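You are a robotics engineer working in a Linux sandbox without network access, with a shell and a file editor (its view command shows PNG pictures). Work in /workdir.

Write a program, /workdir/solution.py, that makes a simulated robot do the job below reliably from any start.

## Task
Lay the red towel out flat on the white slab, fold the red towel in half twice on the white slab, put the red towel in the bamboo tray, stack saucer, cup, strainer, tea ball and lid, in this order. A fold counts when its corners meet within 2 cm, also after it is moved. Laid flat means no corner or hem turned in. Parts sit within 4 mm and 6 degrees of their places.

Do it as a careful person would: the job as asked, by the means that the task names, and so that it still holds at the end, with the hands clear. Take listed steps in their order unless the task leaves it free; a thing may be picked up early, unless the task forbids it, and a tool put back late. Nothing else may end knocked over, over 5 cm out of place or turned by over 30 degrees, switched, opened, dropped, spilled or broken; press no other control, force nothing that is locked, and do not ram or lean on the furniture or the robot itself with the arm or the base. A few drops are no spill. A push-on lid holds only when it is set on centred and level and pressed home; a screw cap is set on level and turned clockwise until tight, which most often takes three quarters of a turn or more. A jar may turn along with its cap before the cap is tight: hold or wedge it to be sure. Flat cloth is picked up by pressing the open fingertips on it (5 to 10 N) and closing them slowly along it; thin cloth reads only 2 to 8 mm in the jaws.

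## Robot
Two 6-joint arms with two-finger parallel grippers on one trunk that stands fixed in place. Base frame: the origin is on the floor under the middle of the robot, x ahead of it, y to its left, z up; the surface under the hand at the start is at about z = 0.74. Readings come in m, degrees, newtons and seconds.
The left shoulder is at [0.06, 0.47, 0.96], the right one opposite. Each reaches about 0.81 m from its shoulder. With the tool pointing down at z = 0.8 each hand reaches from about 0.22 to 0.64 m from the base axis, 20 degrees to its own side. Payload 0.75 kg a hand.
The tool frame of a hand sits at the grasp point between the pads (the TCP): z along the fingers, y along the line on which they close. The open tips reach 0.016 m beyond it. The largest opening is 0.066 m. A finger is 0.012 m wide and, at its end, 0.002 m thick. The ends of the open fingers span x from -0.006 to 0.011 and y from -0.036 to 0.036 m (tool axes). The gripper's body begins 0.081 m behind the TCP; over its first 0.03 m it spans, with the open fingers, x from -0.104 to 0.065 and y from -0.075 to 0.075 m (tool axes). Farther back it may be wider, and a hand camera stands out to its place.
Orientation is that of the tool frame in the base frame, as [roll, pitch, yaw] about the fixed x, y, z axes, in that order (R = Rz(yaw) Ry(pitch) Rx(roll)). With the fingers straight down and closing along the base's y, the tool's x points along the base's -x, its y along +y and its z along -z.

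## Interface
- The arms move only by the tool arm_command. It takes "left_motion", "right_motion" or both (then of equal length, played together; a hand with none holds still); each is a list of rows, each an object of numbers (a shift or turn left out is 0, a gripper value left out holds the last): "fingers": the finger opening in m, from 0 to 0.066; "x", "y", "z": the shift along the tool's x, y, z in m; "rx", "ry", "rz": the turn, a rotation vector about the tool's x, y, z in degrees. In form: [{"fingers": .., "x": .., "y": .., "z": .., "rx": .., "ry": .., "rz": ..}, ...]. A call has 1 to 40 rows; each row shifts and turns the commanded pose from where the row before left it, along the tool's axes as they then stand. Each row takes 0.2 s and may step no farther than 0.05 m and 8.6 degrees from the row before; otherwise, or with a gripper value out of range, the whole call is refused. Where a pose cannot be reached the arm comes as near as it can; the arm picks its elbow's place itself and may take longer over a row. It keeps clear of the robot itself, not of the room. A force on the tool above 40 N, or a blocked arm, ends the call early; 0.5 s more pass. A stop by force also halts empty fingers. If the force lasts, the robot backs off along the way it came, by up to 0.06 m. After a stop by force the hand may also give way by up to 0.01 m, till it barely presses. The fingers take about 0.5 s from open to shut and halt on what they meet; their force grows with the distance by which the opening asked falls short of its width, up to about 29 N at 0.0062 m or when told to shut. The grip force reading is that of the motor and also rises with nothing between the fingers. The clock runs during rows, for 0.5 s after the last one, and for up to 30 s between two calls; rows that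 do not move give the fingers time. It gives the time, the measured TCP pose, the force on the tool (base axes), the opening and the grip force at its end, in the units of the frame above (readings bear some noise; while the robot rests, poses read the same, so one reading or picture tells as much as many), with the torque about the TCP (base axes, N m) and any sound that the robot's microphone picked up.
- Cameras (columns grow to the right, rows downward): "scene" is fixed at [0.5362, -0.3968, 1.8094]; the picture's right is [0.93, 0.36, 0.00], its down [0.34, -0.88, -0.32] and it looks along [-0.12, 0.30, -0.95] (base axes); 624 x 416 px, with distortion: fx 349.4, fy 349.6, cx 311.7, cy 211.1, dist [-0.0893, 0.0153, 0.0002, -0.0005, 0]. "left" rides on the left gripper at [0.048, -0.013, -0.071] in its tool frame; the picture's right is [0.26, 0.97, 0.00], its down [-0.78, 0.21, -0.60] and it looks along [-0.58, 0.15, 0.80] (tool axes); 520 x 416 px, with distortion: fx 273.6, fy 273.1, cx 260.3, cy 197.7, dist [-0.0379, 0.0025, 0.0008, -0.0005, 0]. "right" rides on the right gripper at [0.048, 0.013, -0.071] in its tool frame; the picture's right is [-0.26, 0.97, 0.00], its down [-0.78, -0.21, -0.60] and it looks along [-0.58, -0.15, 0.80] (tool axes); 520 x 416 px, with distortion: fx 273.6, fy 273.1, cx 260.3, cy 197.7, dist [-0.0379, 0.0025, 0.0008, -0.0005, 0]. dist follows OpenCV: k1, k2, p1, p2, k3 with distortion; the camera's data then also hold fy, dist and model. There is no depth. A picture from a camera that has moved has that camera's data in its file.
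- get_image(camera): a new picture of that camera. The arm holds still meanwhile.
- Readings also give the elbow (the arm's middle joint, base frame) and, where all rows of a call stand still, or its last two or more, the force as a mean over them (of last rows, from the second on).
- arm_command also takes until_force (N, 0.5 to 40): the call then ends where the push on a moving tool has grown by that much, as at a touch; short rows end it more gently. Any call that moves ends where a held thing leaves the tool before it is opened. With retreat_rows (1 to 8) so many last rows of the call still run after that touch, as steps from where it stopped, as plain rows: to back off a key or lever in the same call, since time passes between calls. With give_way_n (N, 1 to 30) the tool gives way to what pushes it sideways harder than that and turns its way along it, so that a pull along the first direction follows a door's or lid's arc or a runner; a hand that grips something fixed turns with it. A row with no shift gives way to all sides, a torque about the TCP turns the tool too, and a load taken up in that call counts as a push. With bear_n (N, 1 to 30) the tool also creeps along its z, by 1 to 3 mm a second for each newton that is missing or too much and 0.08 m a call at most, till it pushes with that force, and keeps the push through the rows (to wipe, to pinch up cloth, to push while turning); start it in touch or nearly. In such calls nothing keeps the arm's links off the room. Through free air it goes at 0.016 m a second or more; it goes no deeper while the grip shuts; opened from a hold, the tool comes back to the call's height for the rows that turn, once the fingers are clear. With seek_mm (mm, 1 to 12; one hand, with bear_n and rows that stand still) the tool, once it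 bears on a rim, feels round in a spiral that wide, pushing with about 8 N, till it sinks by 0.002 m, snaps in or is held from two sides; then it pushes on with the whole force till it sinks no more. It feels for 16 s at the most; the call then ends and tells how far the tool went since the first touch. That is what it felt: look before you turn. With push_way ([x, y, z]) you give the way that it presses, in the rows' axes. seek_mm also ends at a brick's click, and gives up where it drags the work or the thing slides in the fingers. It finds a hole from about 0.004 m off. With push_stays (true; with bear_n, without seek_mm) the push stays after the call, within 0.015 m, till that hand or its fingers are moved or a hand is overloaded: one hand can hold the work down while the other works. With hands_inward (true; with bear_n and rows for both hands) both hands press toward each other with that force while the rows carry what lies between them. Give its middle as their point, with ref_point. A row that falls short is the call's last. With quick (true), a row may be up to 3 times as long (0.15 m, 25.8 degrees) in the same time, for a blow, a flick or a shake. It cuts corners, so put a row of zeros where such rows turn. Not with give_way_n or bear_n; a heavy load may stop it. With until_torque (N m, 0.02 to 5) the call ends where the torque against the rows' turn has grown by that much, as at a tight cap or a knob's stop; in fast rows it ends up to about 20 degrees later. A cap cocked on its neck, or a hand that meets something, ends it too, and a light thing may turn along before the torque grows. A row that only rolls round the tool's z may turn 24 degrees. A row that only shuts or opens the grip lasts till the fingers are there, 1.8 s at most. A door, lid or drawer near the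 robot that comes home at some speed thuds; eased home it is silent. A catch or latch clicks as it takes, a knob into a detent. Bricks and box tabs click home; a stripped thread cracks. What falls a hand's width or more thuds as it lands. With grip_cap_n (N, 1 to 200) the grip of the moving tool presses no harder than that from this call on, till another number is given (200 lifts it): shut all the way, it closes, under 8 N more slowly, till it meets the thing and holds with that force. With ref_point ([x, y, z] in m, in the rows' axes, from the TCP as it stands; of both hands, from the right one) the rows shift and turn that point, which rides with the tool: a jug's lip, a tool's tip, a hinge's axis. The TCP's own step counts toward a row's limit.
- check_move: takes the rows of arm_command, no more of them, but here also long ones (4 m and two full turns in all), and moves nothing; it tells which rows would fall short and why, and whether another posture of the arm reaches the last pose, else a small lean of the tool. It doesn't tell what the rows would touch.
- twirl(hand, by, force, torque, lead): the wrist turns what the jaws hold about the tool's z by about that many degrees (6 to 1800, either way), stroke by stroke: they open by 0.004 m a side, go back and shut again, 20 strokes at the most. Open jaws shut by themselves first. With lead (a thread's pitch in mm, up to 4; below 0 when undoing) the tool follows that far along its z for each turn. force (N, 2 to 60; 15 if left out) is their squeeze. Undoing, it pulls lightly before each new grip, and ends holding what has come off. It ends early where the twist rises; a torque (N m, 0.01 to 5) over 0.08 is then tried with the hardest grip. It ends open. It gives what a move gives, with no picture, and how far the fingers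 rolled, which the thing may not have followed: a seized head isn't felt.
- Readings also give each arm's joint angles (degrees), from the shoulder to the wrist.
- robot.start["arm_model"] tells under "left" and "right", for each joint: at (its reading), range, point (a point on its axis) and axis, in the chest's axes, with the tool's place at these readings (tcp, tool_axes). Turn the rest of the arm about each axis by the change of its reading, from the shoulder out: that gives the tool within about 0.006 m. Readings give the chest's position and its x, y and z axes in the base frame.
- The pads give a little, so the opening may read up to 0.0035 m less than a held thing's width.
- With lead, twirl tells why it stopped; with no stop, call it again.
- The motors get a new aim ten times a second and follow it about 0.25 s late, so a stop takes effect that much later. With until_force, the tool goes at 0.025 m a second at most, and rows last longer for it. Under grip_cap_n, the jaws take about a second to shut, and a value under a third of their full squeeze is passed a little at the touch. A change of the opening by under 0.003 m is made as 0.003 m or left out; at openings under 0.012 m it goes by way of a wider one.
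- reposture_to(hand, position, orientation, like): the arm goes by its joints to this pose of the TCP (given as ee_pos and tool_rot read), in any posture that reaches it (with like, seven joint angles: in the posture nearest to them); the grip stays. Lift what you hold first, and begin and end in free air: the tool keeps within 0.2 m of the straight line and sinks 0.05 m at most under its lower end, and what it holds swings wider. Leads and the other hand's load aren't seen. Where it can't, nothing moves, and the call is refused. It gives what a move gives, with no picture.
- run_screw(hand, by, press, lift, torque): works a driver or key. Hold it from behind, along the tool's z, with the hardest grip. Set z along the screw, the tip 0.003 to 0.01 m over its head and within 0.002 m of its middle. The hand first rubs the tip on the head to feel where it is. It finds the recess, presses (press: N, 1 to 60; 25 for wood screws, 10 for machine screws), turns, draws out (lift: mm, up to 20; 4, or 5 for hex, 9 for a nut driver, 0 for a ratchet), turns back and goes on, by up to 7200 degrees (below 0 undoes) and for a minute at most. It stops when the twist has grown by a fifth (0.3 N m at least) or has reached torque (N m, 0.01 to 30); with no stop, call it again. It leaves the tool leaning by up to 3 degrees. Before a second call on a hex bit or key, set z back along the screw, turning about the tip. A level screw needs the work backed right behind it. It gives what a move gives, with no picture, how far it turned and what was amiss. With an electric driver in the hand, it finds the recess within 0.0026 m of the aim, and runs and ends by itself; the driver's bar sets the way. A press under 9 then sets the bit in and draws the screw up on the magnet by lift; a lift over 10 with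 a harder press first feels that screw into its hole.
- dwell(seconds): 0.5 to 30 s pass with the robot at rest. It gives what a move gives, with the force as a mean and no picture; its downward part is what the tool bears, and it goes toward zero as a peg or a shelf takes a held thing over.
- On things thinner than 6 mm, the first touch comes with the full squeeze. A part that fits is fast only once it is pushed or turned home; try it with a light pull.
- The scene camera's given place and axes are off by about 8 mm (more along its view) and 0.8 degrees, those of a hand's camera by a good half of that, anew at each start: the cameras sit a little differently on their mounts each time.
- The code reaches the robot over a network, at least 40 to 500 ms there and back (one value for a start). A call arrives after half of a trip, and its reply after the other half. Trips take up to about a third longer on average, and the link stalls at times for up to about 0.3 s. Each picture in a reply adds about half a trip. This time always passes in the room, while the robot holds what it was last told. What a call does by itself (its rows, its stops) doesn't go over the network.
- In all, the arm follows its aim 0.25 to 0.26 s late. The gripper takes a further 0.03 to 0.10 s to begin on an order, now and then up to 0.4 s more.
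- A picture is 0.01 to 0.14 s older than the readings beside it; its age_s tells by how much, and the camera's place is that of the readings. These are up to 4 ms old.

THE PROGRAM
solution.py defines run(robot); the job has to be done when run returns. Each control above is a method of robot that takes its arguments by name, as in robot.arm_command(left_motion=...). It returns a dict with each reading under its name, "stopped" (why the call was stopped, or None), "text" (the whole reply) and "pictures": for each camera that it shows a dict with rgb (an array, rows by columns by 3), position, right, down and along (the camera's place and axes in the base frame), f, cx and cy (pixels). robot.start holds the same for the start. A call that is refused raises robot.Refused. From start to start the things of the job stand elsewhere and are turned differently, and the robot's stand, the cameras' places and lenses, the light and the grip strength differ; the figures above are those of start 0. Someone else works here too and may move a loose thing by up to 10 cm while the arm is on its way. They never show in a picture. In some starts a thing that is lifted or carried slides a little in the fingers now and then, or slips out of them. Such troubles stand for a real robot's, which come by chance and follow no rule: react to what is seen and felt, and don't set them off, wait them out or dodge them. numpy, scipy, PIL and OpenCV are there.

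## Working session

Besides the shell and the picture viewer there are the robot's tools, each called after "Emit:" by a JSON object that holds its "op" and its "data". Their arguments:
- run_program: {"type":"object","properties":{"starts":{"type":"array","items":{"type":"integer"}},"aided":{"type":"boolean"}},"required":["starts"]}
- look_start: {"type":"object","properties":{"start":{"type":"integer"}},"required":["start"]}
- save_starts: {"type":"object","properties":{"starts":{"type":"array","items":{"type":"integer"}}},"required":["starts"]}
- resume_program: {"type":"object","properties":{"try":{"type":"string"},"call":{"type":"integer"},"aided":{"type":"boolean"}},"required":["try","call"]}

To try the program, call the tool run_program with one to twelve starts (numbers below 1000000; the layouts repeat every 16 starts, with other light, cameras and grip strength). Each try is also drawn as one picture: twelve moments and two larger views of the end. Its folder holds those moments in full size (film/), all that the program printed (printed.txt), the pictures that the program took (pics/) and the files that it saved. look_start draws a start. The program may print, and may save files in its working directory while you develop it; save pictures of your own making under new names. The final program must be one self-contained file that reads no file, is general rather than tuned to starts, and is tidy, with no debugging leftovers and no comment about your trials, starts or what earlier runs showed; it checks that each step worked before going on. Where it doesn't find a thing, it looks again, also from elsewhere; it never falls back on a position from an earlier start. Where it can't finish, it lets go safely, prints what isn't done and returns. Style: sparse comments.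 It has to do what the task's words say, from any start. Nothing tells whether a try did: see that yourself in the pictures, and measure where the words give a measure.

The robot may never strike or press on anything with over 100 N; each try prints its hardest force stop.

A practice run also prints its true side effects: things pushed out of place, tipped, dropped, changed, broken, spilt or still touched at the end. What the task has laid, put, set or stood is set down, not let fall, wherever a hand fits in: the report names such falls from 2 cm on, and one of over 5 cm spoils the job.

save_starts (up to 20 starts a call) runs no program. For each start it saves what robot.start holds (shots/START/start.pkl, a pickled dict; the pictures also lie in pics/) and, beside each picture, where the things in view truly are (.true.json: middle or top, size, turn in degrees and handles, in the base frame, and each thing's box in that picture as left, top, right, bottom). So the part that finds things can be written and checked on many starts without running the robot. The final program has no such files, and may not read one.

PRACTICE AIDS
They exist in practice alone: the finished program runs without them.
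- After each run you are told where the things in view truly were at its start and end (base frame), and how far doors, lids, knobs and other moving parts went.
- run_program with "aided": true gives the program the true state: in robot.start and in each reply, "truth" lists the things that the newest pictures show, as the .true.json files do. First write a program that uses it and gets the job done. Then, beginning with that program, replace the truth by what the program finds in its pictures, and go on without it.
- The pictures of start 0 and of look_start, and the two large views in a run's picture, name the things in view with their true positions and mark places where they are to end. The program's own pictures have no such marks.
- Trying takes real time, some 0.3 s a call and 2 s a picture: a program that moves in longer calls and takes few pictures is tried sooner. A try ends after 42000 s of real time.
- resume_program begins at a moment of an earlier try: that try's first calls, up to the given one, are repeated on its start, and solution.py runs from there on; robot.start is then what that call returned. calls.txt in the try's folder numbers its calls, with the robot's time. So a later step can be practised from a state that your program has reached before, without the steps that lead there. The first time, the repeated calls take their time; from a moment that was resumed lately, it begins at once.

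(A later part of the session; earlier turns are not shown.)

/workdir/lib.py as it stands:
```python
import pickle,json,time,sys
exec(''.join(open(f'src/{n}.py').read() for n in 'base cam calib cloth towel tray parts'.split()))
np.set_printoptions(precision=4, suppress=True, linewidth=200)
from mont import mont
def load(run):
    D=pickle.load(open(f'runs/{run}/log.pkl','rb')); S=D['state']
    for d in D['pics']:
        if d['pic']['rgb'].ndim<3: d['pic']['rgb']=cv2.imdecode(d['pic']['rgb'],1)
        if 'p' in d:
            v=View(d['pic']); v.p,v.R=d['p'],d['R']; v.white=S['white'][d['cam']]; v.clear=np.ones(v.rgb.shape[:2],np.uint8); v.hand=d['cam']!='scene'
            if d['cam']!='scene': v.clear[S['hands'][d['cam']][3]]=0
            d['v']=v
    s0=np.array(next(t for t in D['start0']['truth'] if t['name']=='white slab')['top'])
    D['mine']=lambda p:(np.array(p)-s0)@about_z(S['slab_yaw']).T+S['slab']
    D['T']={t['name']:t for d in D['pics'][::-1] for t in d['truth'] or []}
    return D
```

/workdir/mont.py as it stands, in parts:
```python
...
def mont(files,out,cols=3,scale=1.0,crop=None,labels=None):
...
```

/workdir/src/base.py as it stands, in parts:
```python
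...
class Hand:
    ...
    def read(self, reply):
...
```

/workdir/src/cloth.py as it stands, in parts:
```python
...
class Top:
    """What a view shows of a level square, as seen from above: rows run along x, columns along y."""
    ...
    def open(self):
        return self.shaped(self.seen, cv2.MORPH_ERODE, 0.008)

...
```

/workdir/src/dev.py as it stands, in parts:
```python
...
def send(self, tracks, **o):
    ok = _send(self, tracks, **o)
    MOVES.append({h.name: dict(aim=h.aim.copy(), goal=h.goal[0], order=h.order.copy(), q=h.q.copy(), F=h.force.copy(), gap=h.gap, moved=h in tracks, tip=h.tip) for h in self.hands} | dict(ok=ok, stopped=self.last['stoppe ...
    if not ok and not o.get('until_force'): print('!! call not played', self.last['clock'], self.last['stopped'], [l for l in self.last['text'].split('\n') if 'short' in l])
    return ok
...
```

Emit:
{"op": "run_program", "data": {"starts": [0,1,2,3,4,5,7,8,11,12,13,14], "aided": true}}

```text
start 0: the program ran to its end; ended at 219 s after 116 calls; force stops 0; side effects: towel tray was pushed out of place; picture: runs/071_start0/film.png
truly, at the start (base frame, m): red towel middle [0.526, 0.111, 0.76], its own corners [[0.582, 0.207, 0.742], [0.473, 0.121, 0.741], [0.503, -0.007, 0.741], [0.597, 0.148, 0.744]], 25% lying open; white slab top [0.448, -0.02, 0.74], turned -90.0 degrees; towel tray top [0.464, -0.36, 0.746], turned -104.0 degrees; green saucer middle [0.318, 0.258, 0.757], turned -25.0 degrees; green tea cup middle [0.421, 0.372, 0.783], turned -90.0 degrees; tea strainer middle [0.634, 0.316, 0.761], turned 72.0 degrees; pressed tea ball middle [0.535, 0.277, 0.762], turned -91.0 degrees; green cup lid middle [0.309, 0.372, 0.766], turned 86.0 degrees; tea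 board middle [0.423, 0.325, 0.747], turned -90.0 degrees
truly, at the end (base frame, m): red towel middle [0.402, -0.036, 0.742], its own corners [[0.276, -0.235, 0.741], [0.27, 0.155, 0.745], [0.537, 0.158, 0.744], [0.517, -0.229, 0.749]], 97% lying open; white slab top [0.448, -0.02, 0.74], turned -90.0 degrees; towel tray top [0.425, -0.445, 0.746], turned -91.0 degrees; green saucer middle [0.318, 0.258, 0.757], turned -25.0 degrees; green tea cup middle [0.421, 0.372, 0.783], turned -90.0 degrees; tea strainer middle [0.634, 0.316, 0.761], turned 72.0 degrees; pressed tea ball middle [0.535, 0.277, 0.762], turned -91.0 degrees; green cup lid middle [0.309, 0.372, 0.766], turned 86.0 degrees; bamboo tray middle [0.425, -0.445, 0.751], turned -91.0 degrees; tea board middle [0.423, 0.325, 0.747], turned -90.0 degrees
RESULT flat 0.97 0.757 218.4

start 1: the program ran to its end; ended at 490 s after 253 calls; force stops 0; side effects: towel tray was pushed out of place; picture: runs/071_start1/film.png
truly, at the start (base frame, m): red towel middle [0.51, 0.071, 0.762], its own corners [[0.546, 0.179, 0.742], [0.462, 0.063, 0.741], [0.536, -0.044, 0.741], [0.604, 0.169, 0.741]], 24% lying open; white slab top [0.448, -0.02, 0.74], turned -90.0 degrees; towel tray top [0.408, -0.339, 0.746], turned -89.0 degrees; green saucer middle [0.306, 0.364, 0.757], turned -4.0 degrees; green tea cup middle [0.402, 0.37, 0.783], turned -92.0 degrees; tea strainer middle [0.427, 0.254, 0.771], turned -108.0 degrees; pressed tea ball middle [0.512, 0.271, 0.762], turned -94.0 degrees; green cup lid middle [0.548, 0.386, 0.766], turned 112.0 degrees; tea board middle [0.402, 0.323, 0.747], turned -92.0 degrees; bamboo tray middle [0.408, -0.339, 0.751], turned -89.0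 degrees
truly, at the end (base frame, m): red towel middle [0.408, -0.008, 0.742], its own corners [[0.535, -0.209, 0.749], [0.548, 0.18, 0.741], [0.285, 0.196, 0.741], [0.271, -0.193, 0.745]], 96% lying open; white slab top [0.448, -0.02, 0.74], turned -90.0 degrees; towel tray top [0.425, -0.435, 0.746], turned -89.0 degrees; green saucer middle [0.306, 0.364, 0.757], turned -4.0 degrees; green tea cup middle [0.402, 0.37, 0.783], turned -92.0 degrees; tea strainer middle [0.427, 0.254, 0.771], turned -108.0 degrees; pressed tea ball middle [0.512, 0.271, 0.762], turned -94.0 degrees; green cup lid middle [0.548, 0.386, 0.766], turned 112.0 degrees; bamboo tray middle [0.425, -0.435, 0.751], turned -89.0 degrees; tea board middle [0.402, 0.323, 0.747], turned -92.0 degrees
RESULT flat 0.96 0.751 490.0

start 2: the program ran to its end; ended at 454 s after 222 calls; force stops 0; side effects: towel tray was pushed out of place; picture: runs/071_start2/film.png
truly, at the start (base frame, m): red towel middle [0.595, 0.174, 0.762], its own corners [[0.614, 0.284, 0.742], [0.545, 0.157, 0.741], [0.584, 0.044, 0.741], [0.68, 0.236, 0.741]], 23% lying open; white slab top [0.448, 0.03, 0.74], turned -90.0 degrees; towel tray top [0.466, -0.365, 0.746], turned -78.0 degrees; green saucer middle [0.314, 0.348, 0.757], turned -168.0 degrees; green tea cup middle [0.676, 0.348, 0.773], turned 108.0 degrees; tea strainer middle [0.435, 0.305, 0.771], turned 163.0 degrees; pressed tea ball middle [0.535, 0.327, 0.762], turned -91.0 degrees; green cup lid middle [0.483, 0.446, 0.766], turned 3.0 degrees; tea board middle [0.423, 0.375, 0.747], turned -90.0 degrees; bamboo tray middle [0.466, -0.365, 0.751], turned -78.0 degrees
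truly, at the end (base frame, m): red towel middle [0.404, 0.013, 0.742], its own corners [[0.542, -0.178, 0.741], [0.533, 0.212, 0.741], [0.279, 0.207, 0.741], [0.273, -0.182, 0.741]], 97% lying open; white slab top [0.448, 0.03, 0.74], turned -90.0 degrees; towel tray top [0.431, -0.446, 0.746], turned -90.0 degrees; green saucer middle [0.314, 0.348, 0.757], turned -168.0 degrees; green tea cup middle [0.676, 0.348, 0.773], turned 108.0 degrees; tea strainer middle [0.435, 0.305, 0.771], turned 163.0 degrees; pressed tea ball middle [0.535, 0.327, 0.762], turned -91.0 degrees; green cup lid middle [0.483, 0.446, 0.766], turned 3.0 degrees; bamboo tray middle [0.431, -0.446, 0.751], turned -90.0 degrees; tea board middle [0.423, 0.375, 0.747], turned -90.0 degrees
RESULT flat 0.97 0.755 454.1

start 3: the program ran to its end; ended at 473 s after 241 calls; force stops 0; side effects: none; picture: runs/071_start3/film.png
truly, at the start (base frame, m): red towel middle [0.507, 0.099, 0.762], its own corners [[0.529, 0.206, 0.741], [0.463, 0.086, 0.741], [0.537, -0.018, 0.741], [0.594, 0.161, 0.741]], 22% lying open; white slab top [0.448, -0.02, 0.74], turned -90.0 degrees; towel tray top [0.44, -0.411, 0.746], turned -95.0 degrees; green saucer middle [0.344, 0.3, 0.757], turned -163.0 degrees; green tea cup middle [0.472, 0.354, 0.783], turned -87.0 degrees; tea strainer middle [0.499, 0.272, 0.771], turned 15.0 degrees; pressed tea ball middle [0.59, 0.265, 0.762], turned -89.0 degrees; green cup lid middle [0.71, 0.282, 0.756], turned -15.0 degrees; tea board middle [0.476, 0.307, 0.747], turned -87.0 degrees
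truly, at the end (base frame, m): red towel middle [0.372, -0.055, 0.746], its own corners [[0.306, -0.237, 0.748], [0.298, 0.126, 0.768], [0.515, 0.065, 0.741], [0.426, -0.2, 0.754]], 67% lying open; towel tray top [0.426, -0.451, 0.746], turned -90.0 degrees; green saucer middle [0.344, 0.3, 0.757], turned -163.0 degrees; green tea cup middle [0.472, 0.354, 0.783], turned -87.0 degrees; tea strainer middle [0.499, 0.272, 0.771], turned 15.0 degrees; pressed tea ball middle [0.59, 0.265, 0.762], turned -89.0 degrees; green cup lid middle [0.71, 0.282, 0.756], turned -15.0 degrees; tea board middle [0.476, 0.307, 0.747], turned -87.0 degrees; bamboo tray middle [0.426, -0.451, 0.751], turned -90.0 degrees
TROUBLE the towel does not lie flat

start 4: the program ran to its end; ended at 90 s after 55 calls; force stops 0; side effects: towel tray was pushed out of place; tea towel is still touched; picture: runs/071_start4/film.png
truly, at the start (base frame, m): red towel middle [0.569, 0.129, 0.764], its own corners [[0.626, 0.22, 0.741], [0.52, 0.125, 0.741], [0.514, 0.022, 0.741], [0.688, 0.154, 0.741]], 22% lying open; white slab top [0.448, 0.03, 0.74], turned -90.0 degrees; towel tray top [0.437, -0.258, 0.746], turned -76.0 degrees; green saucer middle [0.302, 0.361, 0.757], turned 94.0 degrees; green tea cup middle [0.408, 0.405, 0.783], turned -88.0 degrees; tea strainer middle [0.439, 0.311, 0.771], turned -88.0 degrees; pressed tea ball middle [0.526, 0.315, 0.762], turned -89.0 degrees; green cup lid middle [0.678, 0.369, 0.756], turned -109.0 degrees; tea board middle [0.412, 0.358, 0.747], turned -88.0 degrees; bamboo tray middle [0.437, -0.258, 0.751], turned -76.0 degrees
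truly, at the end (base frame, m): red towel middle [0.309, 0.39, 0.841], its own corners [[0.373, 0.208, 0.741], [0.299, 0.508, 0.797], [0.235, 0.468, 1.026], [0.25, 0.284, 0.747]], 30% lying open; white slab top [0.448, 0.03, 0.74], turned -90.0 degrees; towel tray top [0.428, -0.448, 0.746], turned -90.0 degrees; green tea cup middle [0.408, 0.405, 0.783], turned -88.0 degrees; tea strainer middle [0.439, 0.311, 0.771], turned -88.0 degrees; pressed tea ball middle [0.526, 0.315, 0.762], turned -89.0 degrees; green cup lid middle [0.678, 0.369, 0.756], turned -109.0 degrees; tea board middle [0.412, 0.358, 0.747], turned -88.0 degrees
TROUBLE the right hand does not reach the towel

start 5: the program ran to its end; ended at 666 s after 282 calls; force stops 0; side effects: towel tray was pushed out of place; picture: runs/071_start5/film.png
truly, at the start (base frame, m): red towel middle [0.585, 0.047, 0.761], its own corners [[0.565, 0.155, 0.741], [0.541, 0.019, 0.742], [0.63, -0.052, 0.741], [0.652, 0.103, 0.741]], 20% lying open; white slab top [0.498, -0.02, 0.74], turned -90.0 degrees; towel tray top [0.433, -0.326, 0.746], turned -94.0 degrees; green saucer middle [0.365, 0.244, 0.757], turned 48.0 degrees; green tea cup middle [0.52, 0.365, 0.783], turned -104.0 degrees; tea strainer middle [0.504, 0.241, 0.771], turned 36.0 degrees; pressed tea ball middle [0.596, 0.276, 0.762], turned -91.0 degrees; green cup lid middle [0.645, 0.346, 0.763], turned -104.0 degrees; tea board middle [0.484, 0.323, 0.747], turned -90.0 degrees; bamboo tray middle [0.433, -0.326, 0.751], turned -94.0 degrees
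truly, at the end (base frame, m): red towel middle [0.453, -0.034, 0.742], its own corners [[0.587, 0.16, 0.741], [0.546, -0.186, 0.743], [0.326, -0.234, 0.745], [0.334, 0.146, 0.755]], 96% lying open; white slab top [0.498, -0.02, 0.74], turned -90.0 degrees; towel tray top [0.478, -0.451, 0.746], turned -90.0 degrees; green saucer middle [0.365, 0.244, 0.757], turned 48.0 degrees; green tea cup middle [0.52, 0.365, 0.783], turned -104.0 degrees; tea strainer middle [0.504, 0.241, 0.771], turned 36.0 degrees; pressed tea ball middle [0.596, 0.276, 0.762], turned -91.0 degrees; green cup lid middle [0.645, 0.346, 0.763], turned -104.0 degrees; tea board middle [0.484, 0.323, 0.747], turned -90.0 degrees; bamboo tray middle [0.478, -0.451, 0.751], turned -90.0 degrees
TROUBLE the towel does not lie flat

start 7: the program ran to its end; ended at 477 s after 228 calls; force stops 0; side effects: towel tray was pushed out of place; picture: runs/071_start7/film.png
truly, at the start (base frame, m): red towel middle [0.567, 0.102, 0.761], its own corners [[0.609, 0.216, 0.742], [0.519, 0.11, 0.741], [0.555, -0.01, 0.741], [0.668, 0.121, 0.741]], 25% lying open; white slab top [0.448, 0.03, 0.74], turned -90.0 degrees; towel tray top [0.386, -0.348, 0.746], turned -88.0 degrees; green saucer middle [0.681, 0.282, 0.747], turned -93.0 degrees; green tea cup middle [0.311, 0.442, 0.783], turned 166.0 degrees; tea strainer middle [0.433, 0.316, 0.771], turned 85.0 degrees; pressed tea ball middle [0.51, 0.318, 0.762], turned -92.0 degrees; green cup lid middle [0.565, 0.407, 0.762], turned -7.0 degrees; tea board middle [0.399, 0.367, 0.747], turned -91.0 degrees; bamboo tray middle [0.386, -0.348, 0.751], turned -88.0 degrees
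truly, at the end (base frame, m): red towel middle [0.405, -0.001, 0.742], its own corners [[0.536, -0.202, 0.745], [0.542, 0.19, 0.741], [0.277, 0.195, 0.741], [0.273, -0.189, 0.741]], 95% lying open; white slab top [0.448, 0.03, 0.74], turned -90.0 degrees; towel tray top [0.429, -0.451, 0.746], turned -89.0 degrees; green saucer middle [0.681, 0.282, 0.747], turned -93.0 degrees; green tea cup middle [0.311, 0.442, 0.783], turned 166.0 degrees; tea strainer middle [0.433, 0.316, 0.771], turned 85.0 degrees; pressed tea ball middle [0.51, 0.318, 0.762], turned -92.0 degrees; green cup lid middle [0.565, 0.407, 0.762], turned -7.0 degrees; bamboo tray middle [0.429, -0.451, 0.751], turned -89.0 degrees; tea board middle [0.399, 0.367, 0.747], turned -91.0 degrees
RESULT flat 0.95 0.75 477.1

start 8: the program ran to its end; ended at 215 s after 111 calls; force stops 0; side effects: towel tray was pushed out of place; tea towel is still touched; picture: runs/071_start8/film.png
truly, at the start (base frame, m): red towel middle [0.578, 0.054, 0.761], its own corners [[0.61, 0.162, 0.741], [0.527, 0.043, 0.741], [0.551, -0.066, 0.741], [0.642, 0.112, 0.741]], 19% lying open; white slab top [0.498, -0.07, 0.74], turned -90.0 degrees; towel tray top [0.457, -0.425, 0.746], turned -86.0 degrees; green saucer middle [0.426, 0.22, 0.757], turned -86.0 degrees; green tea cup middle [0.51, 0.302, 0.783], turned -86.0 degrees; tea strainer middle [0.544, 0.209, 0.771], turned -86.0 degrees; pressed tea ball middle [0.631, 0.216, 0.762], turned -87.0 degrees; green cup lid middle [0.612, 0.305, 0.766], turned -86.0 degrees; tea board middle [0.515, 0.255, 0.747], turned -86.0 degrees
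truly, at the end (base frame, m): red towel middle [0.322, -0.06, 0.945], its own corners [[0.371, -0.197, 1.04], [0.356, 0.036, 1.026], [0.364, 0.101, 0.833], [0.317, -0.242, 0.825]], 22% lying open; white slab top [0.498, -0.07, 0.74], turned -90.0 degrees; towel tray top [0.48, -0.495, 0.746], turned -89.0 degrees; green saucer middle [0.426, 0.22, 0.757], turned -86.0 degrees; green tea cup middle [0.51, 0.302, 0.783], turned -86.0 degrees; tea strainer middle [0.544, 0.209, 0.771], turned -86.0 degrees; pressed tea ball middle [0.631, 0.216, 0.762], turned -87.0 degrees; green cup lid middle [0.612, 0.305, 0.766], turned -86.0 degrees; tea board middle [0.515, 0.255, 0.747], turned -86.0 degrees; bamboo tray middle [0.48, -0.495, 0.751], turned -89.0 degrees
TROUBLE the left hand does not reach [0.58 0.03 0.75]

start 11: the program ran to its end; ended at 317 s after 159 calls; force stops 0; side effects: towel tray was pushed out of place; picture: runs/071_start11/film.png
truly, at the start (base frame, m): red towel middle [0.598, 0.093, 0.761], its own corners [[0.636, 0.204, 0.742], [0.543, 0.086, 0.741], [0.574, -0.04, 0.741], [0.655, 0.157, 0.741]], 24% lying open; white slab top [0.498, 0.03, 0.74], turned -90.0 degrees; towel tray top [0.462, -0.335, 0.746], turned -120.0 degrees; green saucer middle [0.381, 0.341, 0.757], turned -93.0 degrees; green tea cup middle [0.542, 0.432, 0.783], turned -154.0 degrees; tea strainer middle [0.497, 0.316, 0.771], turned -93.0 degrees; pressed tea ball middle [0.584, 0.312, 0.762], turned -94.0 degrees; green cup lid middle [0.676, 0.446, 0.756], turned -137.0 degrees; tea board middle [0.474, 0.365, 0.747], turned -93.0 degrees; bamboo tray middle [0.462, -0.335, 0.751], turned -120.0 degrees
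truly, at the end (base frame, m): red towel middle [0.449, 0.007, 0.742], its own corners [[0.59, -0.187, 0.741], [0.582, 0.2, 0.747], [0.309, 0.201, 0.741], [0.319, -0.188, 0.741]], 97% lying open; white slab top [0.498, 0.03, 0.74], turned -90.0 degrees; towel tray top [0.477, -0.445, 0.746], turned -89.0 degrees; green saucer middle [0.381, 0.341, 0.757], turned -93.0 degrees; green tea cup middle [0.542, 0.432, 0.783], turned -154.0 degrees; tea strainer middle [0.497, 0.316, 0.771], turned -93.0 degrees; pressed tea ball middle [0.584, 0.312, 0.762], turned -94.0 degrees; green cup lid middle [0.676, 0.446, 0.756], turned -137.0 degrees; bamboo tray middle [0.477, -0.445, 0.751], turned -89.0 degrees; tea board middle [0.474, 0.365, 0.747], turned -93.0 degrees
RESULT flat 0.97 0.748 317.3

start 12: the program ran to its end; ended at 332 s after 157 calls; force stops 0; side effects: towel tray was pushed out of place; picture: runs/071_start12/film.png
truly, at the start (base frame, m): red towel middle [0.618, 0.201, 0.761], its own corners [[0.659, 0.314, 0.742], [0.565, 0.208, 0.742], [0.622, 0.094, 0.741], [0.7, 0.2, 0.741]], 23% lying open; white slab top [0.448, 0.08, 0.74], turned -90.0 degrees; towel tray top [0.447, -0.323, 0.746], turned -94.0 degrees; green saucer middle [0.302, 0.358, 0.757], turned 30.0 degrees; green tea cup middle [0.543, 0.446, 0.783], turned 84.0 degrees; tea strainer middle [0.41, 0.458, 0.771], turned 114.0 degrees; pressed tea ball middle [0.546, 0.358, 0.762], turned -81.0 degrees; green cup lid middle [0.697, 0.316, 0.756], turned -29.0 degrees; tea board middle [0.427, 0.386, 0.747], turned -80.0 degrees; bamboo tray middle [0.447, -0.323, 0.751], turned -94.0 degrees
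truly, at the end (base frame, m): red towel middle [0.4, 0.039, 0.742], its own corners [[0.258, -0.154, 0.741], [0.286, 0.229, 0.741], [0.541, 0.233, 0.748], [0.526, -0.158, 0.746]], 96% lying open; white slab top [0.448, 0.08, 0.74], turned -90.0 degrees; towel tray top [0.427, -0.452, 0.746], turned -91.0 degrees; green saucer middle [0.302, 0.358, 0.757], turned 30.0 degrees; green tea cup middle [0.543, 0.446, 0.783], turned 84.0 degrees; tea strainer middle [0.41, 0.458, 0.771], turned 114.0 degrees; pressed tea ball middle [0.546, 0.358, 0.762], turned -81.0 degrees; green cup lid middle [0.697, 0.316, 0.756], turned -29.0 degrees; bamboo tray middle [0.427, -0.452, 0.751], turned -91.0 degrees; tea board middle [0.427, 0.386, 0.747], turned -80.0 degrees
RESULT flat 0.96 0.759 331.8

start 13: the program ran to its end; ended at 569 s after 250 calls; force stops 0; side effects: towel tray was pushed out of place; picture: runs/071_start13/film.png
truly, at the start (base frame, m): red towel middle [0.619, 0.117, 0.763], its own corners [[0.618, 0.231, 0.741], [0.567, 0.093, 0.742], [0.647, 0.005, 0.741], [0.64, 0.204, 0.741]], 22% lying open; white slab top [0.498, 0.03, 0.74], turned -90.0 degrees; towel tray top [0.5, -0.37, 0.746], turned -73.0 degrees; green saucer middle [0.343, 0.299, 0.757], turned 68.0 degrees; green tea cup middle [0.471, 0.422, 0.783], turned -90.0 degrees; tea strainer middle [0.498, 0.327, 0.771], turned -90.0 degrees; pressed tea ball middle [0.585, 0.327, 0.762], turned -91.0 degrees; green cup lid middle [0.692, 0.3, 0.756], turned 114.0 degrees; bamboo tray middle [0.5, -0.37, 0.751], turned -73.0 degrees
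truly, at the end (base frame, m): red towel middle [0.449, 0.005, 0.744], its own corners [[0.317, -0.167, 0.765], [0.351, 0.195, 0.745], [0.578, 0.202, 0.742], [0.563, -0.175, 0.741]], 89% lying open; white slab top [0.498, 0.03, 0.74], turned -90.0 degrees; towel tray top [0.477, -0.45, 0.746], turned -90.0 degrees; green saucer middle [0.343, 0.299, 0.757], turned 68.0 degrees; green tea cup middle [0.471, 0.422, 0.783], turned -90.0 degrees; tea strainer middle [0.498, 0.327, 0.771], turned -90.0 degrees; pressed tea ball middle [0.585, 0.327, 0.762], turned -91.0 degrees; green cup lid middle [0.692, 0.3, 0.756], turned 114.0 degrees; tea board middle [0.473, 0.375, 0.747], turned -90.0 degrees; bamboo tray middle [0.477, -0.45, 0.751], turned -90.0 degrees
TROUBLE the towel does not lie flat

start 14: the program ran to its end; ended at 632 s after 287 calls; force stops 0; side effects: towel tray was pushed out of place; picture: runs/071_start14/film.png
truly, at the start (base frame, m): red towel middle [0.556, 0.089, 0.761], its own corners [[0.548, 0.211, 0.742], [0.506, 0.069, 0.741], [0.584, -0.026, 0.741], [0.62, 0.194, 0.741]], 25% lying open; white slab top [0.448, -0.02, 0.74], turned -90.0 degrees; towel tray top [0.449, -0.399, 0.746], turned -77.0 degrees; green saucer middle [0.31, 0.285, 0.757], turned -88.0 degrees; green tea cup middle [0.424, 0.307, 0.783], turned -13.0 degrees; tea strainer middle [0.705, 0.229, 0.761], turned 41.0 degrees; pressed tea ball middle [0.515, 0.273, 0.762], turned -89.0 degrees; green cup lid middle [0.534, 0.367, 0.766], turned 127.0 degrees; tea board middle [0.401, 0.316, 0.747], turned -88.0 degrees; bamboo tray middle [0.449, -0.399, 0.751], turned -77.0 degrees
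truly, at the end (base frame, m): red towel middle [0.466, -0.014, 0.747], its own corners [[0.519, 0.159, 0.741], [0.323, -0.092, 0.755], [0.533, -0.236, 0.742], [0.544, 0.078, 0.751]], 54% lying open; white slab top [0.448, -0.02, 0.74], turned -90.0 degrees; towel tray top [0.429, -0.45, 0.746], turned -89.0 degrees; green saucer middle [0.31, 0.285, 0.757], turned -88.0 degrees; green tea cup middle [0.424, 0.307, 0.783], turned -13.0 degrees; tea strainer middle [0.705, 0.229, 0.761], turned 41.0 degrees; pressed tea ball middle [0.515, 0.273, 0.762], turned -89.0 degrees; green cup lid middle [0.534, 0.367, 0.766], turned 127.0 degrees; tea board middle [0.401, 0.316, 0.747], turned -88.0 degrees; bamboo tray middle [0.429, -0.45, 0.751], turned -89.0 degrees
TROUBLE the towel does not lie flat
```

```bash
cd /workdir && for d in runs/071_*; do echo "== $d"; grep -v "pinch\|tray\|far corner" $d/mine.txt | cut -c1-170 | sed 's/\[\[.*\]\]//' | tr '\n' ';' | tr -s ' '; echo; done
```

```text
== runs/071_start0
home (array([ 0.4745, -0.3643, 0.7389]), np.float64(-14.5)) now (array([ 0.4306, -0.4447, 0.7389]), np.float64(-0.9631235021524276)); [state t=51] open 0.25 top 0.803; area 0.243 ears [ 7.7 5.8 4.5 12.4] sides [0.175 0.151 0.127 0.203]; [tail t=88] open 0.21 top 0.817;!! call not played 99.8 stopped in row 9 (right hand): the held thing left the tool; the commanded pose is now the measured one []; [tail t=113] open 0.46 top 0.852; taut 0.433; [diagonal t=140] open 0.46 top 0.781; peaks grain -37 clear 0.39 [ 6. 23.]; taut 0.333; [state t=179] open 0.86 top 0.766; area 0.907 ears [5. 0.2 3.3 8.1] sides [0.402 0.271 0.369 0.223];!! call not played 192.2 stopped in row 4 (right hand): the held thing left the tool; the commanded pose is now the measured one [];!!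 call not played 194.6 stopped in row 6 (right hand): the held thing left the tool; the commanded pose is now the measured one []; relay width 0.28732856064218876 0.287051529629347; [state t=218] open 0.97 top 0.757; area 0.996 ears [6.1 3. 4.4 6.7] sides [0.393 0.264 0.388 0.256];RESULT flat 0.97 0.757 218.4;
== runs/071_start1
home (array([ 0.4096, -0.3356, 0.7458]), np.float64(0.0)) now (array([ 0.4249, -0.407 , 0.7458]), np.float64(1.6431742573414567)); [state t=48] open 0.24 top 0.81; area 0.234 ears [ 4.6 13.8 3.2 5.2] sides [0.239 0.128 0.185 0.118]; [tail t=84] open 0.37 top 0.8; [tail t=108] open 0.26 top 0.859; taut 0.481; [diagonal t=136] open 0.52 top 0.786; peaks grain -36 clear 0.50 [ 4. 24.]; taut 0.345; [state t=195] open 0.77 top 0.782; area 0.815 ears [ 4. 3.4 12.6 5.1] sides [0.364 0.26 0.332 0.213];!! call not played 205.6 stopped in row 6 (left hand): the held thing left the tool; the commanded pose is now the measured one []; relay width 0.3079225876073411 0.30827112889745895; [state t=228] open 0.83 top 0.779; area 0.872 ears [ 1.8 0. 25.2 3. ] sides [0.35 0.27 0.347 0.26 ]; relay width 0.2906531401776708 0.2949781079078237; [state t=261] open 0.83 top 0.772; area 0.851 ears [ 3. 0.8 14.5 2.2] sides [0.332 0.253 0.379 0.227]; [state t=292] open 0.8 top 0.773; area 0.838 ears [ 5. 0.8 12.5 2.2] sides [0.311 0.257 0.379 0.222];!! call not played 303.6 stopped in row 9 (right hand): the held thing left the tool; the commanded pose is now the measured one []; [tail t=324] open 0.33 top 0.795; [tail t=347] open 0.34 top 0.867; taut 0.478; [diagonal t=382] open 0.42 top 0.784; peaks grain 30 clear 0.46 [33. 0.]; taut 0.363; [state t=419] open 0.83 top 0.76; area 0.867 ears [ 2.8 16.3 1.3 2.8] sides [0.394 0.222 0.355 0.252];!! call not played 431.2 stopped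 in row 8 (left hand): the held thing left the tool; the commanded pose is now the measured one []; relay width 0.32436481292377445 0.3238242482490739; [state t=455] open 0.91 top 0.763; area 0.937 ears [2.8 1.9 0.9 3.6] sides [0.391 0.266 0.384 0.229]; relay width 0.3241210167988306 0.32445285457185685; [state t=490] open 0.96 top 0.751; area 0.987 ears [2. 1.3 2.8 2.2] sides [0.391 0.259 0.389 0.262];RESULT flat 0.96 0.751 490.0;
== runs/071_start11
home (array([ 0.4635, -0.3372, 0.7407]), np.float64(-30.0)) now (array([ 0.4739, -0.4461, 0.7407]), np.float64(0.6313776210475623)); [state t=46] open 0.24 top 0.814; area 0.243 ears [7.6 8.6 5.4 5.4] sides [0.242 0.135 0.168 0.107]; [tail t=77] open 0.22 top 0.816; [tail t=102] open 0.27 top 0.871; taut 0.341; [diagonal t=125] open 0.26 top 0.792; peaks grain 13 clear 0.73 [27. 0.]; taut 0.287; [state t=159] open 0.33 top 0.79; area 0.356 ears [ 2.2 1.5 13.9 4.1] sides [0.346 0.129 0.373 0.079];!! call not played 172.7 stopped in row 9 (right hand): the held thing left the tool; the commanded pose is now the measured one []; [tail t=194] open 0.38 top 0.799; [tail t=220] open 0.32 top 0.872; taut 0.409; [diagonal t=246] open 0.51 top 0.791; peaks grain -31 clear 0.41 [ 2. 23.];!! call not played 257.0 stopped in row 2 (left hand): the held thing left the tool; the commanded pose is now the measured one []; taut 0.306; [state t=281] open 0.82 top 0.763; area 0.867 ears [ 4.6 13.6 3.3 4.5] sides [0.396 0.239 0.353 0.235]; relay width 0.3023604264309752 0.3026493492072092; [state t=317] open 0.97 top 0.748; area 1.024 ears [4.2 3.5 4.2 2.2] sides [0.391 0.269 0.394 0.27 ];RESULT flat 0.97 0.748 317.3;
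== runs/071_start12
home (array([ 0.4568, -0.3222, 0.7396]), np.float64(-5.0)) now (array([ 0.4353, -0.4508, 0.7396]), np.float64(-0.6227264817887601)); [state t=56] open 0.23 top 0.822; area 0.239 ears [ 2.2 6.5 4.1 10.6] sides [0.136 0.195 0.118 0.182]; [tail t=95] open 0.36 top 0.786;!! call not played 105.6 stopped in row 7 (right hand): the held thing left the tool; the commanded pose is now the measured one [];!! call not played 108.2 stopped in row 5 (right hand): the held thing left the tool; the commanded pose is now the measured one []; [tail t=121] open 0.38 top 0.861; taut 0.455; [diagonal t=156] open 0.49 top 0.785; peaks grain -35 clear 0.37 [ 5. 24.]; taut 0.324; [state t=211] open 0.85 top 0.763; area 0.886 ears [ 2. 14.2 1.9 7.2] sides [0.398 0.241 0.353 0.25 ];!! call not played 223.7 stopped in row 4 (right hand): the held thing left the tool; the commanded pose is now the measured one [];!! call not played 226.8 stopped in row 6 (left hand): the held thing left the tool; the commanded pose is now the measured one []; relay width 0.2877514529659181 0.2869452732651229; [state t=252] open 0.92 top 0.764; area 0.951 ears [1.4 4. 0. 5. ] sides [0.397 0.22 0.391 0.267]; relay width 0.2876568195061153 0.2875879301318385; [state t=289] open 0.95 top 0.759; area 0.978 ears [2. 3. 1.4 6.6] sides [0.393 0.242 0.386 0.27 ];!! call not played 304.5 stopped in row 7 (right hand): the held thing left the tool; the commanded pose is now the measured one [];!! call not played 306.9 stopped in row 4 (left hand): the held thing left the tool; the commanded pose is now the measured one []; relay width 0.28748550823867425 0.2877347113068914; [state t=332] open 0.96 top 0.759; area 0.993 ears [3. 2. 1. 2.2] sides [0.397 0.252 0.383 0.264];RESULT flat 0.96 0.759 331.8;
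== runs/071_start13
home (array([ 0.5094, -0.3715, 0.7414]), np.float64(16.5)) now (array([ 0.4837, -0.4517, 0.7414]), np.float64(-0.022356334932055688)); [state t=59] open 0.22 top 0.814; area 0.225 ears [10.3 8.9 7.8 13.5] sides [0.191 0.136 0.187 0.125]; [tail t=97] open 0.29 top 0.799; [tail t=123] open 0.29 top 0.864;!! call not played 135.9 stopped in row 6 (left hand): the held thing left the tool; the commanded pose is now the measured one []; taut 0.454; [diagonal t=159] open 0.54 top 0.78; peaks grain 38 clear 0.43 [19. 6.];!! call not played 173.9 stopped in row 9 (right hand): the held thing left the tool; the commanded pose is now the measured one []; taut 0.341; [state t=199] open 0.95 top 0.762; area 0.993 ears [4.5 1. 5. 3.6] sides [0.396 0.245 0.383 0.276];!! call not played 213.7 stopped in row 8 (left hand): the held thing left the tool; the commanded pose is now the measured one []; relay width 0.29019850389332136 0.2871328575749363; [state t=240] open 0.92 top 0.765; area 0.942 ears [2.8 2.2 4.1 1. ] sides [0.355 0.238 0.394 0.261]; relay width 0.28079654143028016 0.2841283203611006; [state t=285] open 0.9 top 0.762; area 0.920 ears [ 1.1 1.4 2.8 10.3] sides [0.371 0.265 0.391 0.226];!! call not played 300.7 stopped in row 7 (left hand): the held thing left the tool; the commanded pose is now the measured one []; [state t=313] open 0.9 top 0.76; area 0.930 ears [2. 2. 3.6 6.7] sides [0.351 0.268 0.396 0.236]; [tail t=350] open 0.34 top 0.782; [tail t=374] open 0.34 top 0.847;!! call not played 386.5 stopped in row 9 (right hand): the held thing left the tool; the commanded pose is now the measured one []; taut 0.414; [diagonal t=405] open 0.35 top 0.776; peaks grain 30 clear 0.56 [34. 1.]; taut 0.328; [state t=442] open 0.85 top 0.78; area 0.889 ears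 [ 4.5 7. 10. 14.5] sides [0.399 0.255 0.35 0.239]; relay width 0.28803759707763504 0.2856453489695542; [state t=489] open 0.89 top 0.762; area 0.921 ears [ 4.4 1.2 7.8 12.1] sides [0.394 0.246 0.376 0.243]; relay width 0.28594673897767914 0.28592165515787227; [state t=532] open 0.85 top 0.768; area 0.874 ears [ 3. 29.4 12.8 17.9] sides [0.375 0.234 0.367 0.267]; relay width 0.28145410927027786 0.28424872694406955;TROUBLE the towel does not lie flat;
== runs/071_start14
home (array([ 0.4489, -0.4027, 0.7383]), np.float64(11.0)) now (array([ 0.4248, -0.452 , 0.7383]), np.float64(0.6854446489206367)); [state t=48] open 0.25 top 0.812; area 0.252 ears [19.1 13.2 7.6 4. ] sides [0.24 0.164 0.171 0.105];!! call not played 63.1 stopped in row 9 (left hand): the held thing left the tool; the commanded pose is now the measured one []; [tail t=84] open 0.16 top 0.809; [tail t=120] open 0.27 top 0.855; taut 0.470; [diagonal t=152] open 0.49 top 0.781; peaks grain 43 clear 0.44 [23. 13.]; taut 0.331; [state t=200] open 0.87 top 0.767; area 0.909 ears [19.8 2. 10.8 1.6] sides [0.401 0.232 0.395 0.246];!! call not played 219.8 stopped in row 8 (right hand): the held thing left the tool; the commanded pose is now the measured one []; relay width 0.30446083573388727 0.30978660251816137; [state t=244] open 0.41 top 0.779; area 0.438 ears [ 2.3 1.2 16.3 11.2] sides [0.122 0.338 0.177 0.262];!! call not played 257.5 stopped in row 9 (right hand): the held thing left the tool; the commanded pose is now the measured one []; [tail t=279] open 0.23 top 0.788;!! call not played 290.9 stopped in row 9 (left hand): the held thing left the tool; the commanded pose is now the measured one []; [tail t=304] open 0.28 top 0.864;!! call not played 313.3 stopped in row 7 (right hand): the held thing left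 the tool; the commanded pose is now the measured one []; taut 0.452; [diagonal t=334] open 0.48 top 0.784; peaks grain -35 clear 0.52 [ 5. 25.]; taut 0.295; [state t=369] open 0.7 top 0.773; area 0.737 ears [ 0.4 15.1 18.3 18.4] sides [0.396 0.209 0.337 0.188];!! call not played 384.5 stopped in row 8 (right hand): the held thing left the tool; the commanded pose is now the measured one [];!! call not played 388.2 stopped in row 2 (right hand): the held thing left the tool; the commanded pose is now the measured one []; [state t=397] open 0.7 top 0.772; area 0.749 ears [ 2. 14.6 19. 20.1] sides [0.377 0.208 0.377 0.191]; relay width 0.2712049545956358 0.269690773620973; [state t=433] open 0.9 top 0.771; area 0.917 ears [ 5. 6.2 2.8 21.5] sides [0.381 0.263 0.388 0.23 ]; relay width 0.28478117671779046 0.2855505064295915; [state t=471] open 0.94 top 0.761; area 0.962 ears [3.7 6.1 0. 4.2] sides [0.341 0.26 0.388 0.268];!! call not played 481.6 stopped in row 9 (right hand): the held thing left the tool; the commanded pose is now the measured one []; [tail t=503] open 0.34 top 0.78; [tail t=528] open 0.22 top 0.866; taut 0.388; [diagonal t=555] open 0.47 top 0.786; peaks grain 30 clear 0.44 [39. 3.]; taut 0.286; [state t=600] open 0.54 top 0.781; area 0.570 ears [21.2 8.6 4.6 0. ] sides [0.396 0.052 0.362 0.205]; relay width 0.2767384963227094 0.2804003358500982;TROUBLE the towel does not lie flat;
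== runs/071_start2
home (array([ 0.4651, -0.3676, 0.7389]), np.float64(10.5)) now (array([ 0.4266, -0.4467, 0.7389]), np.float64(-0.2543831478223808)); [state t=47] open 0.23 top 0.807; area 0.239 ears [ 8.1 17.5 13.1 12.1] sides [0.246 0.158 0.236 0.03 ]; [tail t=82] open 0.25 top 0.81; [tail t=104] open 0.25 top 0.863;!! call not played 114.5 stopped in row 9 (left hand): the held thing left the tool; the commanded pose is now the measured one []; taut 0.333; [diagonal t=127] open 0.42 top 0.79; peaks grain -7 clear 0.35 [22. 20.]; taut 0.370; [state t=163] open 0.43 top 0.786; area 0.442 ears [4.5 0. 1.4 2.8] sides [0.353 0.165 0.362 0.081];!! call not played 174.0 stopped in row 7 (right hand): the held thing left the tool; the commanded pose is now the measured one []; [tail t=200] open 0.35 top 0.791;!! call not played 210.0 stopped in row 9 (left hand): the held thing left the tool; the commanded pose is now the measured one []; [tail t=222] open 0.23 top 0.868; taut 0.336; [diagonal t=246] open 0.43 top 0.788; peaks grain -15 clear 0.18 [22. 30.]; taut 0.315; [state t=280] open 0.45 top 0.787; area 0.474 ears [ 2.8 14.9 15.9 7.5] sides [0.343 0.238 0.367 0.032]; [tail t=311] open 0.38 top 0.779; [tail t=334] open 0.35 top 0.86; taut 0.410; [diagonal t=358] open 0.48 top 0.781; peaks grain 29 clear 0.51 [39. 3.]; taut 0.311; [state t=417] open 0.79 top 0.776; area 0.835 ears [4. 2. 7. 4.1] sides [0.399 0.184 0.373 0.263];!! call not played 426.8 stopped in row 3 (left hand): the held thing left the tool; the commanded pose is now the measured one [];!! call not played 429.4 stopped in row 4 (left hand): the held thing left the tool; the commanded pose is now the measured one [];!! call not played 432.0 stopped in row 5 (left hand): the held thing left the tool; the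 commanded pose is now the measured one []; relay width 0.2897856631679757 0.2876651049345932; [state t=454] open 0.97 top 0.755; area 1.013 ears [1.4 4.7 3.4 4.5] sides [0.393 0.255 0.397 0.266];RESULT flat 0.97 0.755 454.1;
== runs/071_start3
home (array([ 0.4458, -0.4102, 0.7407]), np.float64(-5.5)) now (array([ 0.427 , -0.4503, 0.7407]), np.float64(-0.1441053276510047)); [state t=47] open 0.22 top 0.809; area 0.208 ears [17.4 12.4 0. 4.7] sides [0.187 0.168 0.172 0.105]; [tail t=84] open 0.35 top 0.781; [tail t=107] open 0.37 top 0.857; taut 0.434; [diagonal t=134] open 0.47 top 0.785; peaks grain -35 clear 0.61 [ 3. 25.]; taut 0.315; [state t=169] open 0.79 top 0.776; area 0.770 ears [ 2. 14.1 9.1 2.5] sides [0.393 0.215 0.356 0.219];!! call not played 185.0 stopped in row 8 (left hand): the held thing left the tool; the commanded pose is now the measured one []; relay width 0.2885963279511517 0.28672690408978246; [state t=208] open 0.89 top 0.765; area 0.878 ears [1.5 4.8 0.8 0. ] sides [0.355 0.234 0.373 0.25 ];!! call not played 222.9 stopped in row 8 (left hand): the held thing left the tool; the commanded pose is now the measured one []; relay width 0.26733460785110047 0.26788456761626533; [state t=246] open 0.92 top 0.762; area 0.921 ears [2.2 0. 1.3 1. ] sides [0.355 0.263 0.375 0.246];!! call not played 258.2 stopped in row 7 (left hand): the held thing left the tool; the commanded pose is now the measured one [];!! call not played 260.4 stopped in row 4 (right hand): the held thing left the tool; the commanded pose is now the measured one []; relay width 0.2538201097269611 0.25267227704921463; [state t=284] open 0.9 top 0.76; area 0.907 ears [2.2 1.9 1. 1. ] sides [0.357 0.249 0.378 0.244];!! call not played 293.3 stopped in row 9 (right hand): the held thing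 left the tool; the commanded pose is now the measured one []; [tail t=315] open 0.38 top 0.778;!! call not played 325.8 stopped in row 9 (left hand): the held thing left the tool; the commanded pose is now the measured one []; [tail t=338] open 0.3 top 0.862;!! call not played 348.5 stopped in row 9 (right hand): the held thing left the tool; the commanded pose is now the measured one []; taut 0.449; [diagonal t=367] open 0.47 top 0.782; peaks grain -39 clear 0.68 [ 4. 25.]; taut 0.325; [state t=402] open 0.72 top 0.778; area 0.714 ears [1.3 2. 7. 7.9] sides [0.362 0.249 0.353 0.193]; [state t=425] open 0.7 top 0.778; area 0.691 ears [1.7 1.3 2.2 6.6] sides [0.327 0.243 0.358 0.173]; [state t=450] open 0.68 top 0.777; area 0.657 ears [ 4.3 1.2 14.9 9.1] sides [0.304 0.241 0.35 0.184];TROUBLE the towel does not lie flat;
== runs/071_start4
home (array([ 0.4374, -0.2605, 0.7409]), np.float64(14.5)) now (array([ 0.4272, -0.4489, 0.7409]), np.float64(0.03462768573986352)); [state t=51] open 0.22 top 0.812; area 0.214 ears [10.3 3.6 0.6 9.5] sides [0.113 0.188 0.093 0.219]; [tail t=84] open 0.3 top 1.032;TROUBLE the right hand does not reach the towel;
== runs/071_start5
home (array([ 0.4333, -0.3276, 0.741 ]), np.float64(-4.0)) now (array([ 0.48 , -0.4508, 0.741 ]), np.float64(0.17024364121074598)); [state t=59] open 0.2 top 0.803; area 0.205 ears [ 6.4 13.3 3.2 0.9] sides [0.198 0.164 0.138 0.106]; [tail t=98] open 0.29 top 0.789; [tail t=128] open 0.32 top 0.865; taut 0.394; [diagonal t=155] open 0.45 top 0.785; peaks grain 42 clear 0.40 [14. 5.]; taut 0.312; [state t=195] open 0.68 top 0.771; area 0.706 ears [10. 1. 3.3 8.4] sides [0.28 0.257 0.311 0.282];!! call not played 207.3 stopped in row 9 (right hand): the held thing left the tool; the commanded pose is now the measured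 one []; [tail t=230] open 0.42 top 0.781; [tail t=258] open 0.28 top 0.868; taut 0.350; [diagonal t=286] open 0.39 top 0.791; peaks grain 15 clear 0.49 [26. 8.]; taut 0.313; [state t=323] open 0.58 top 0.777; area 0.610 ears [19.8 1.9 3.4 3.2] sides [0.409 0.065 0.344 0.238];!! call not played 337.2 stopped in row 6 (left hand): the held thing left the tool; the commanded pose is now the measured one [];!! call not played 339.7 stopped in row 4 (left hand): the held thing left the tool; the commanded pose is now the measured one []; relay width 0.3032246538028446 0.30383147936096583; [state t=370] open 0.59 top 0.773; area 0.600 ears [ 1.1 4.4 12.2 4.1] sides [0.361 0.1 0.344 0.256]; [state t=394] open 0.58 top 0.774; area 0.588 ears [ 7.8 4. 15.8 9. ] sides [0.336 0.109 0.346 0.25 ]; relay width 0.25058505720508917 0.25308773372538945; [state t=436] open 0.9 top 0.769; area 0.922 ears [20. 11.2 17. 5.1] sides [0.372 0.226 0.391 0.257]; [tail t=470] open 0.45 top 0.774; [tail t=501] open 0.24 top 0.858;!! call not played 514.3 stopped in row 9 (right hand): the held thing left the tool; the commanded pose is now the measured one []; taut 0.391; [diagonal t=532] open 0.41 top 0.795; peaks grain 19 clear 0.50 [39. 7.];!! call not played 554.5 stopped in row 9 (right hand): the held thing left the tool; the commanded pose is now the measured one []; taut 0.335; [state t=579] open 0.69 top 0.773; area 0.731 ears [2. 4.8 5.3 5.6] sides [0.39 0.167 0.37 0.246];!! call not played 596.1 stopped in row 5 (left hand): the held thing left the tool; the commanded pose is now the measured one []; relay width 0.2925916988434446 0.2877447396530514; [state t=622] open 0.95 top 0.755; area 0.986 ears [ 3.6 9.3 2.1 25. ] sides [0.392 0.257 0.39 0.261];!! call not played 644.3 stopped in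 row 8 (left hand): the held thing left the tool; the commanded pose is now the measured one []; relay width 0.2862447126501932 0.2860010000205932;TROUBLE the towel does not lie flat;
== runs/071_start7
home (array([ 0.3862, -0.3478, 0.7422]), np.float64(0.0)) now (array([ 0.4267, -0.4497, 0.7422]), np.float64(0.8703819688563925)); [state t=52] open 0.25 top 0.82; area 0.255 ears [12.1 4.6 5.1 10.5] sides [0.167 0.184 0.104 0.209]; [tail t=90] open 0.41 top 0.782;!! call not played 100.4 stopped in row 5 (right hand): the held thing left the tool; the commanded pose is now the measured one [];!! call not played 103.5 stopped in row 6 (right hand): the held thing left the tool; the commanded pose is now the measured one []; [tail t=122] open 0.38 top 0.861; taut 0.474; [diagonal t=153] open 0.52 top 0.777; peaks grain -40 clear 0.44 [ 8. 24.]; taut 0.332; [state t=197] open 0.9 top 0.77; area 0.942 ears [1. 0. 9.5 8.5] sides [0.397 0.271 0.37 0.215];!! call not played 210.6 stopped in row 8 (right hand): the held thing left the tool; the commanded pose is now the measured one []; relay width 0.2881857964757094 0.287070377087191; [state t=235] open 0.96 top 0.766; area 0.969 ears [2.8 0.3 0. 3.2] sides [0.395 0.23 0.38 0.269];!! call not played 250.5 stopped in row 7 (right hand): the held thing left the tool; the commanded pose is now the measured one []; relay width 0.2873270827464323 0.2875287851444932; [state t=275] open 0.92 top 0.765; area 0.949 ears [ 2.8 12.5 0. 2.2] sides [0.393 0.226 0.377 0.268];!! call not played 288.1 stopped in row 7 (right hand): the held thing left the tool; the commanded pose is now the measured one []; relay width 0.2871689636575047 0.2880781799541683; [state t=313] open 0.97 top 0.759; area 0.988 ears [3.6 0.8 1. 2.2] sides [0.392 0.25 0.389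 0.264];!! call not played 324.0 stopped in row 9 (right hand): the held thing left the tool; the commanded pose is now the measured one []; [tail t=346] open 0.41 top 0.779; [tail t=369] open 0.33 top 0.862;!! call not played 379.6 stopped in row 6 (right hand): the held thing left the tool; the commanded pose is now the measured one [];!! call not played 382.1 stopped in row 5 (right hand): the held thing left the tool; the commanded pose is now the measured one []; taut 0.453; [diagonal t=402] open 0.54 top 0.78; peaks grain 37 clear 0.44 [20. 4.]; taut 0.324; [state t=440] open 0.87 top 0.776; area 0.906 ears [2.2 2.6 1.4 1.2] sides [0.397 0.266 0.373 0.242];!! call not played 451.3 stopped in row 5 (right hand): the held thing left the tool; the commanded pose is now the measured one []; relay width 0.2898961193276494 0.2883657578467012; [state t=477] open 0.95 top 0.75; area 0.984 ears [1.4 2.8 2. 2. ] sides [0.391 0.263 0.386 0.257];RESULT flat 0.95 0.75 477.1;
== runs/071_start8
home (array([ 0.4649, -0.4324, 0.7392]), np.float64(2.5)) now (array([ 0.4862, -0.4977, 0.7392]), np.float64(0.8393479406916668)); [state t=54] open 0.19 top 0.807; area 0.198 ears [ 2. 12.8 4.8 18.8] sides [0.198 0.124 0.133 0.142];!! call not played 69.4 stopped in row 9 (left hand): the held thing left the tool; the commanded pose is now the measured one []; [tail t=91] open 0.22 top 0.801; [tail t=119] open 0.32 top 0.866; taut 0.376; [diagonal t=148] open 0.57 top 0.782; peaks grain 15 clear 0.47 [25. 15.]; taut 0.368; [state t=189] open 0.63 top 0.769; area 0.665 ears [3.2 0.9 2.2 3.6] sides [0.326 0.147 0.403 0.263];!! call not played 204.4 stopped in row 7 (left hand): the held thing left the tool; the commanded pose is now the measured one [];!! call not played 206.8 stopped in row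 4 (left hand): the held thing left the tool; the commanded pose is now the measured one []; relay width 0.23833586931194095 0.23083158482314658;TROUBLE the left hand does not reach [0.58 0.03 0.75];
```

```bash
cd /workdir && sed -i "s/    if not ok and not o.get('until_force'): print/    if not ok and not o.get('until_force') and 'held thing' not in str(self.last['stopped']): print/" src/dev.py && cat > tv.py <<'E'
exec(open('lib.py').read())
# tv.py tags runs... : top views of the scene pictures
import glob,os
ims=[];lab=[]
MIN=float(os.environ.get('MIN',0));COLS=int(os.environ.get('C',8));ST=float(os.environ.get('ST',0.0025))
for r in sys.argv[2:]:
    D=load(r);S=D['state']
    for i,d in enumerate(D['pics']):
        if d['cam']=='scene' and d['tag'] in sys.argv[1].split(','):
            t=next((t for t in d['truth'] or [] if t['name']=='red towel'),{'lies_open':1})
            if t['lies_open']<MIN: continue
            top=Top(d['v'],S['slab']+[-0.02,-0.04,0.001],0.28,ST)
            n=len(top.rgb);im=np.clip(top.rgb*215,0,255).astype(np.uint8)[::-1,::-1,::-1][int(n*.15):int(n*.88)]
            ims.append(im);lab.append('%s #%d %.2f'%(r[9:],i,t['lies_open']))
mont(ims,'v/m.png',COLS,1,labels=lab)
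E
MIN=0.56 C=7 python3 tv.py state 071_start{0,1,2,3,5,7,8,11,12,13,14}
```

```text
(no output)
```

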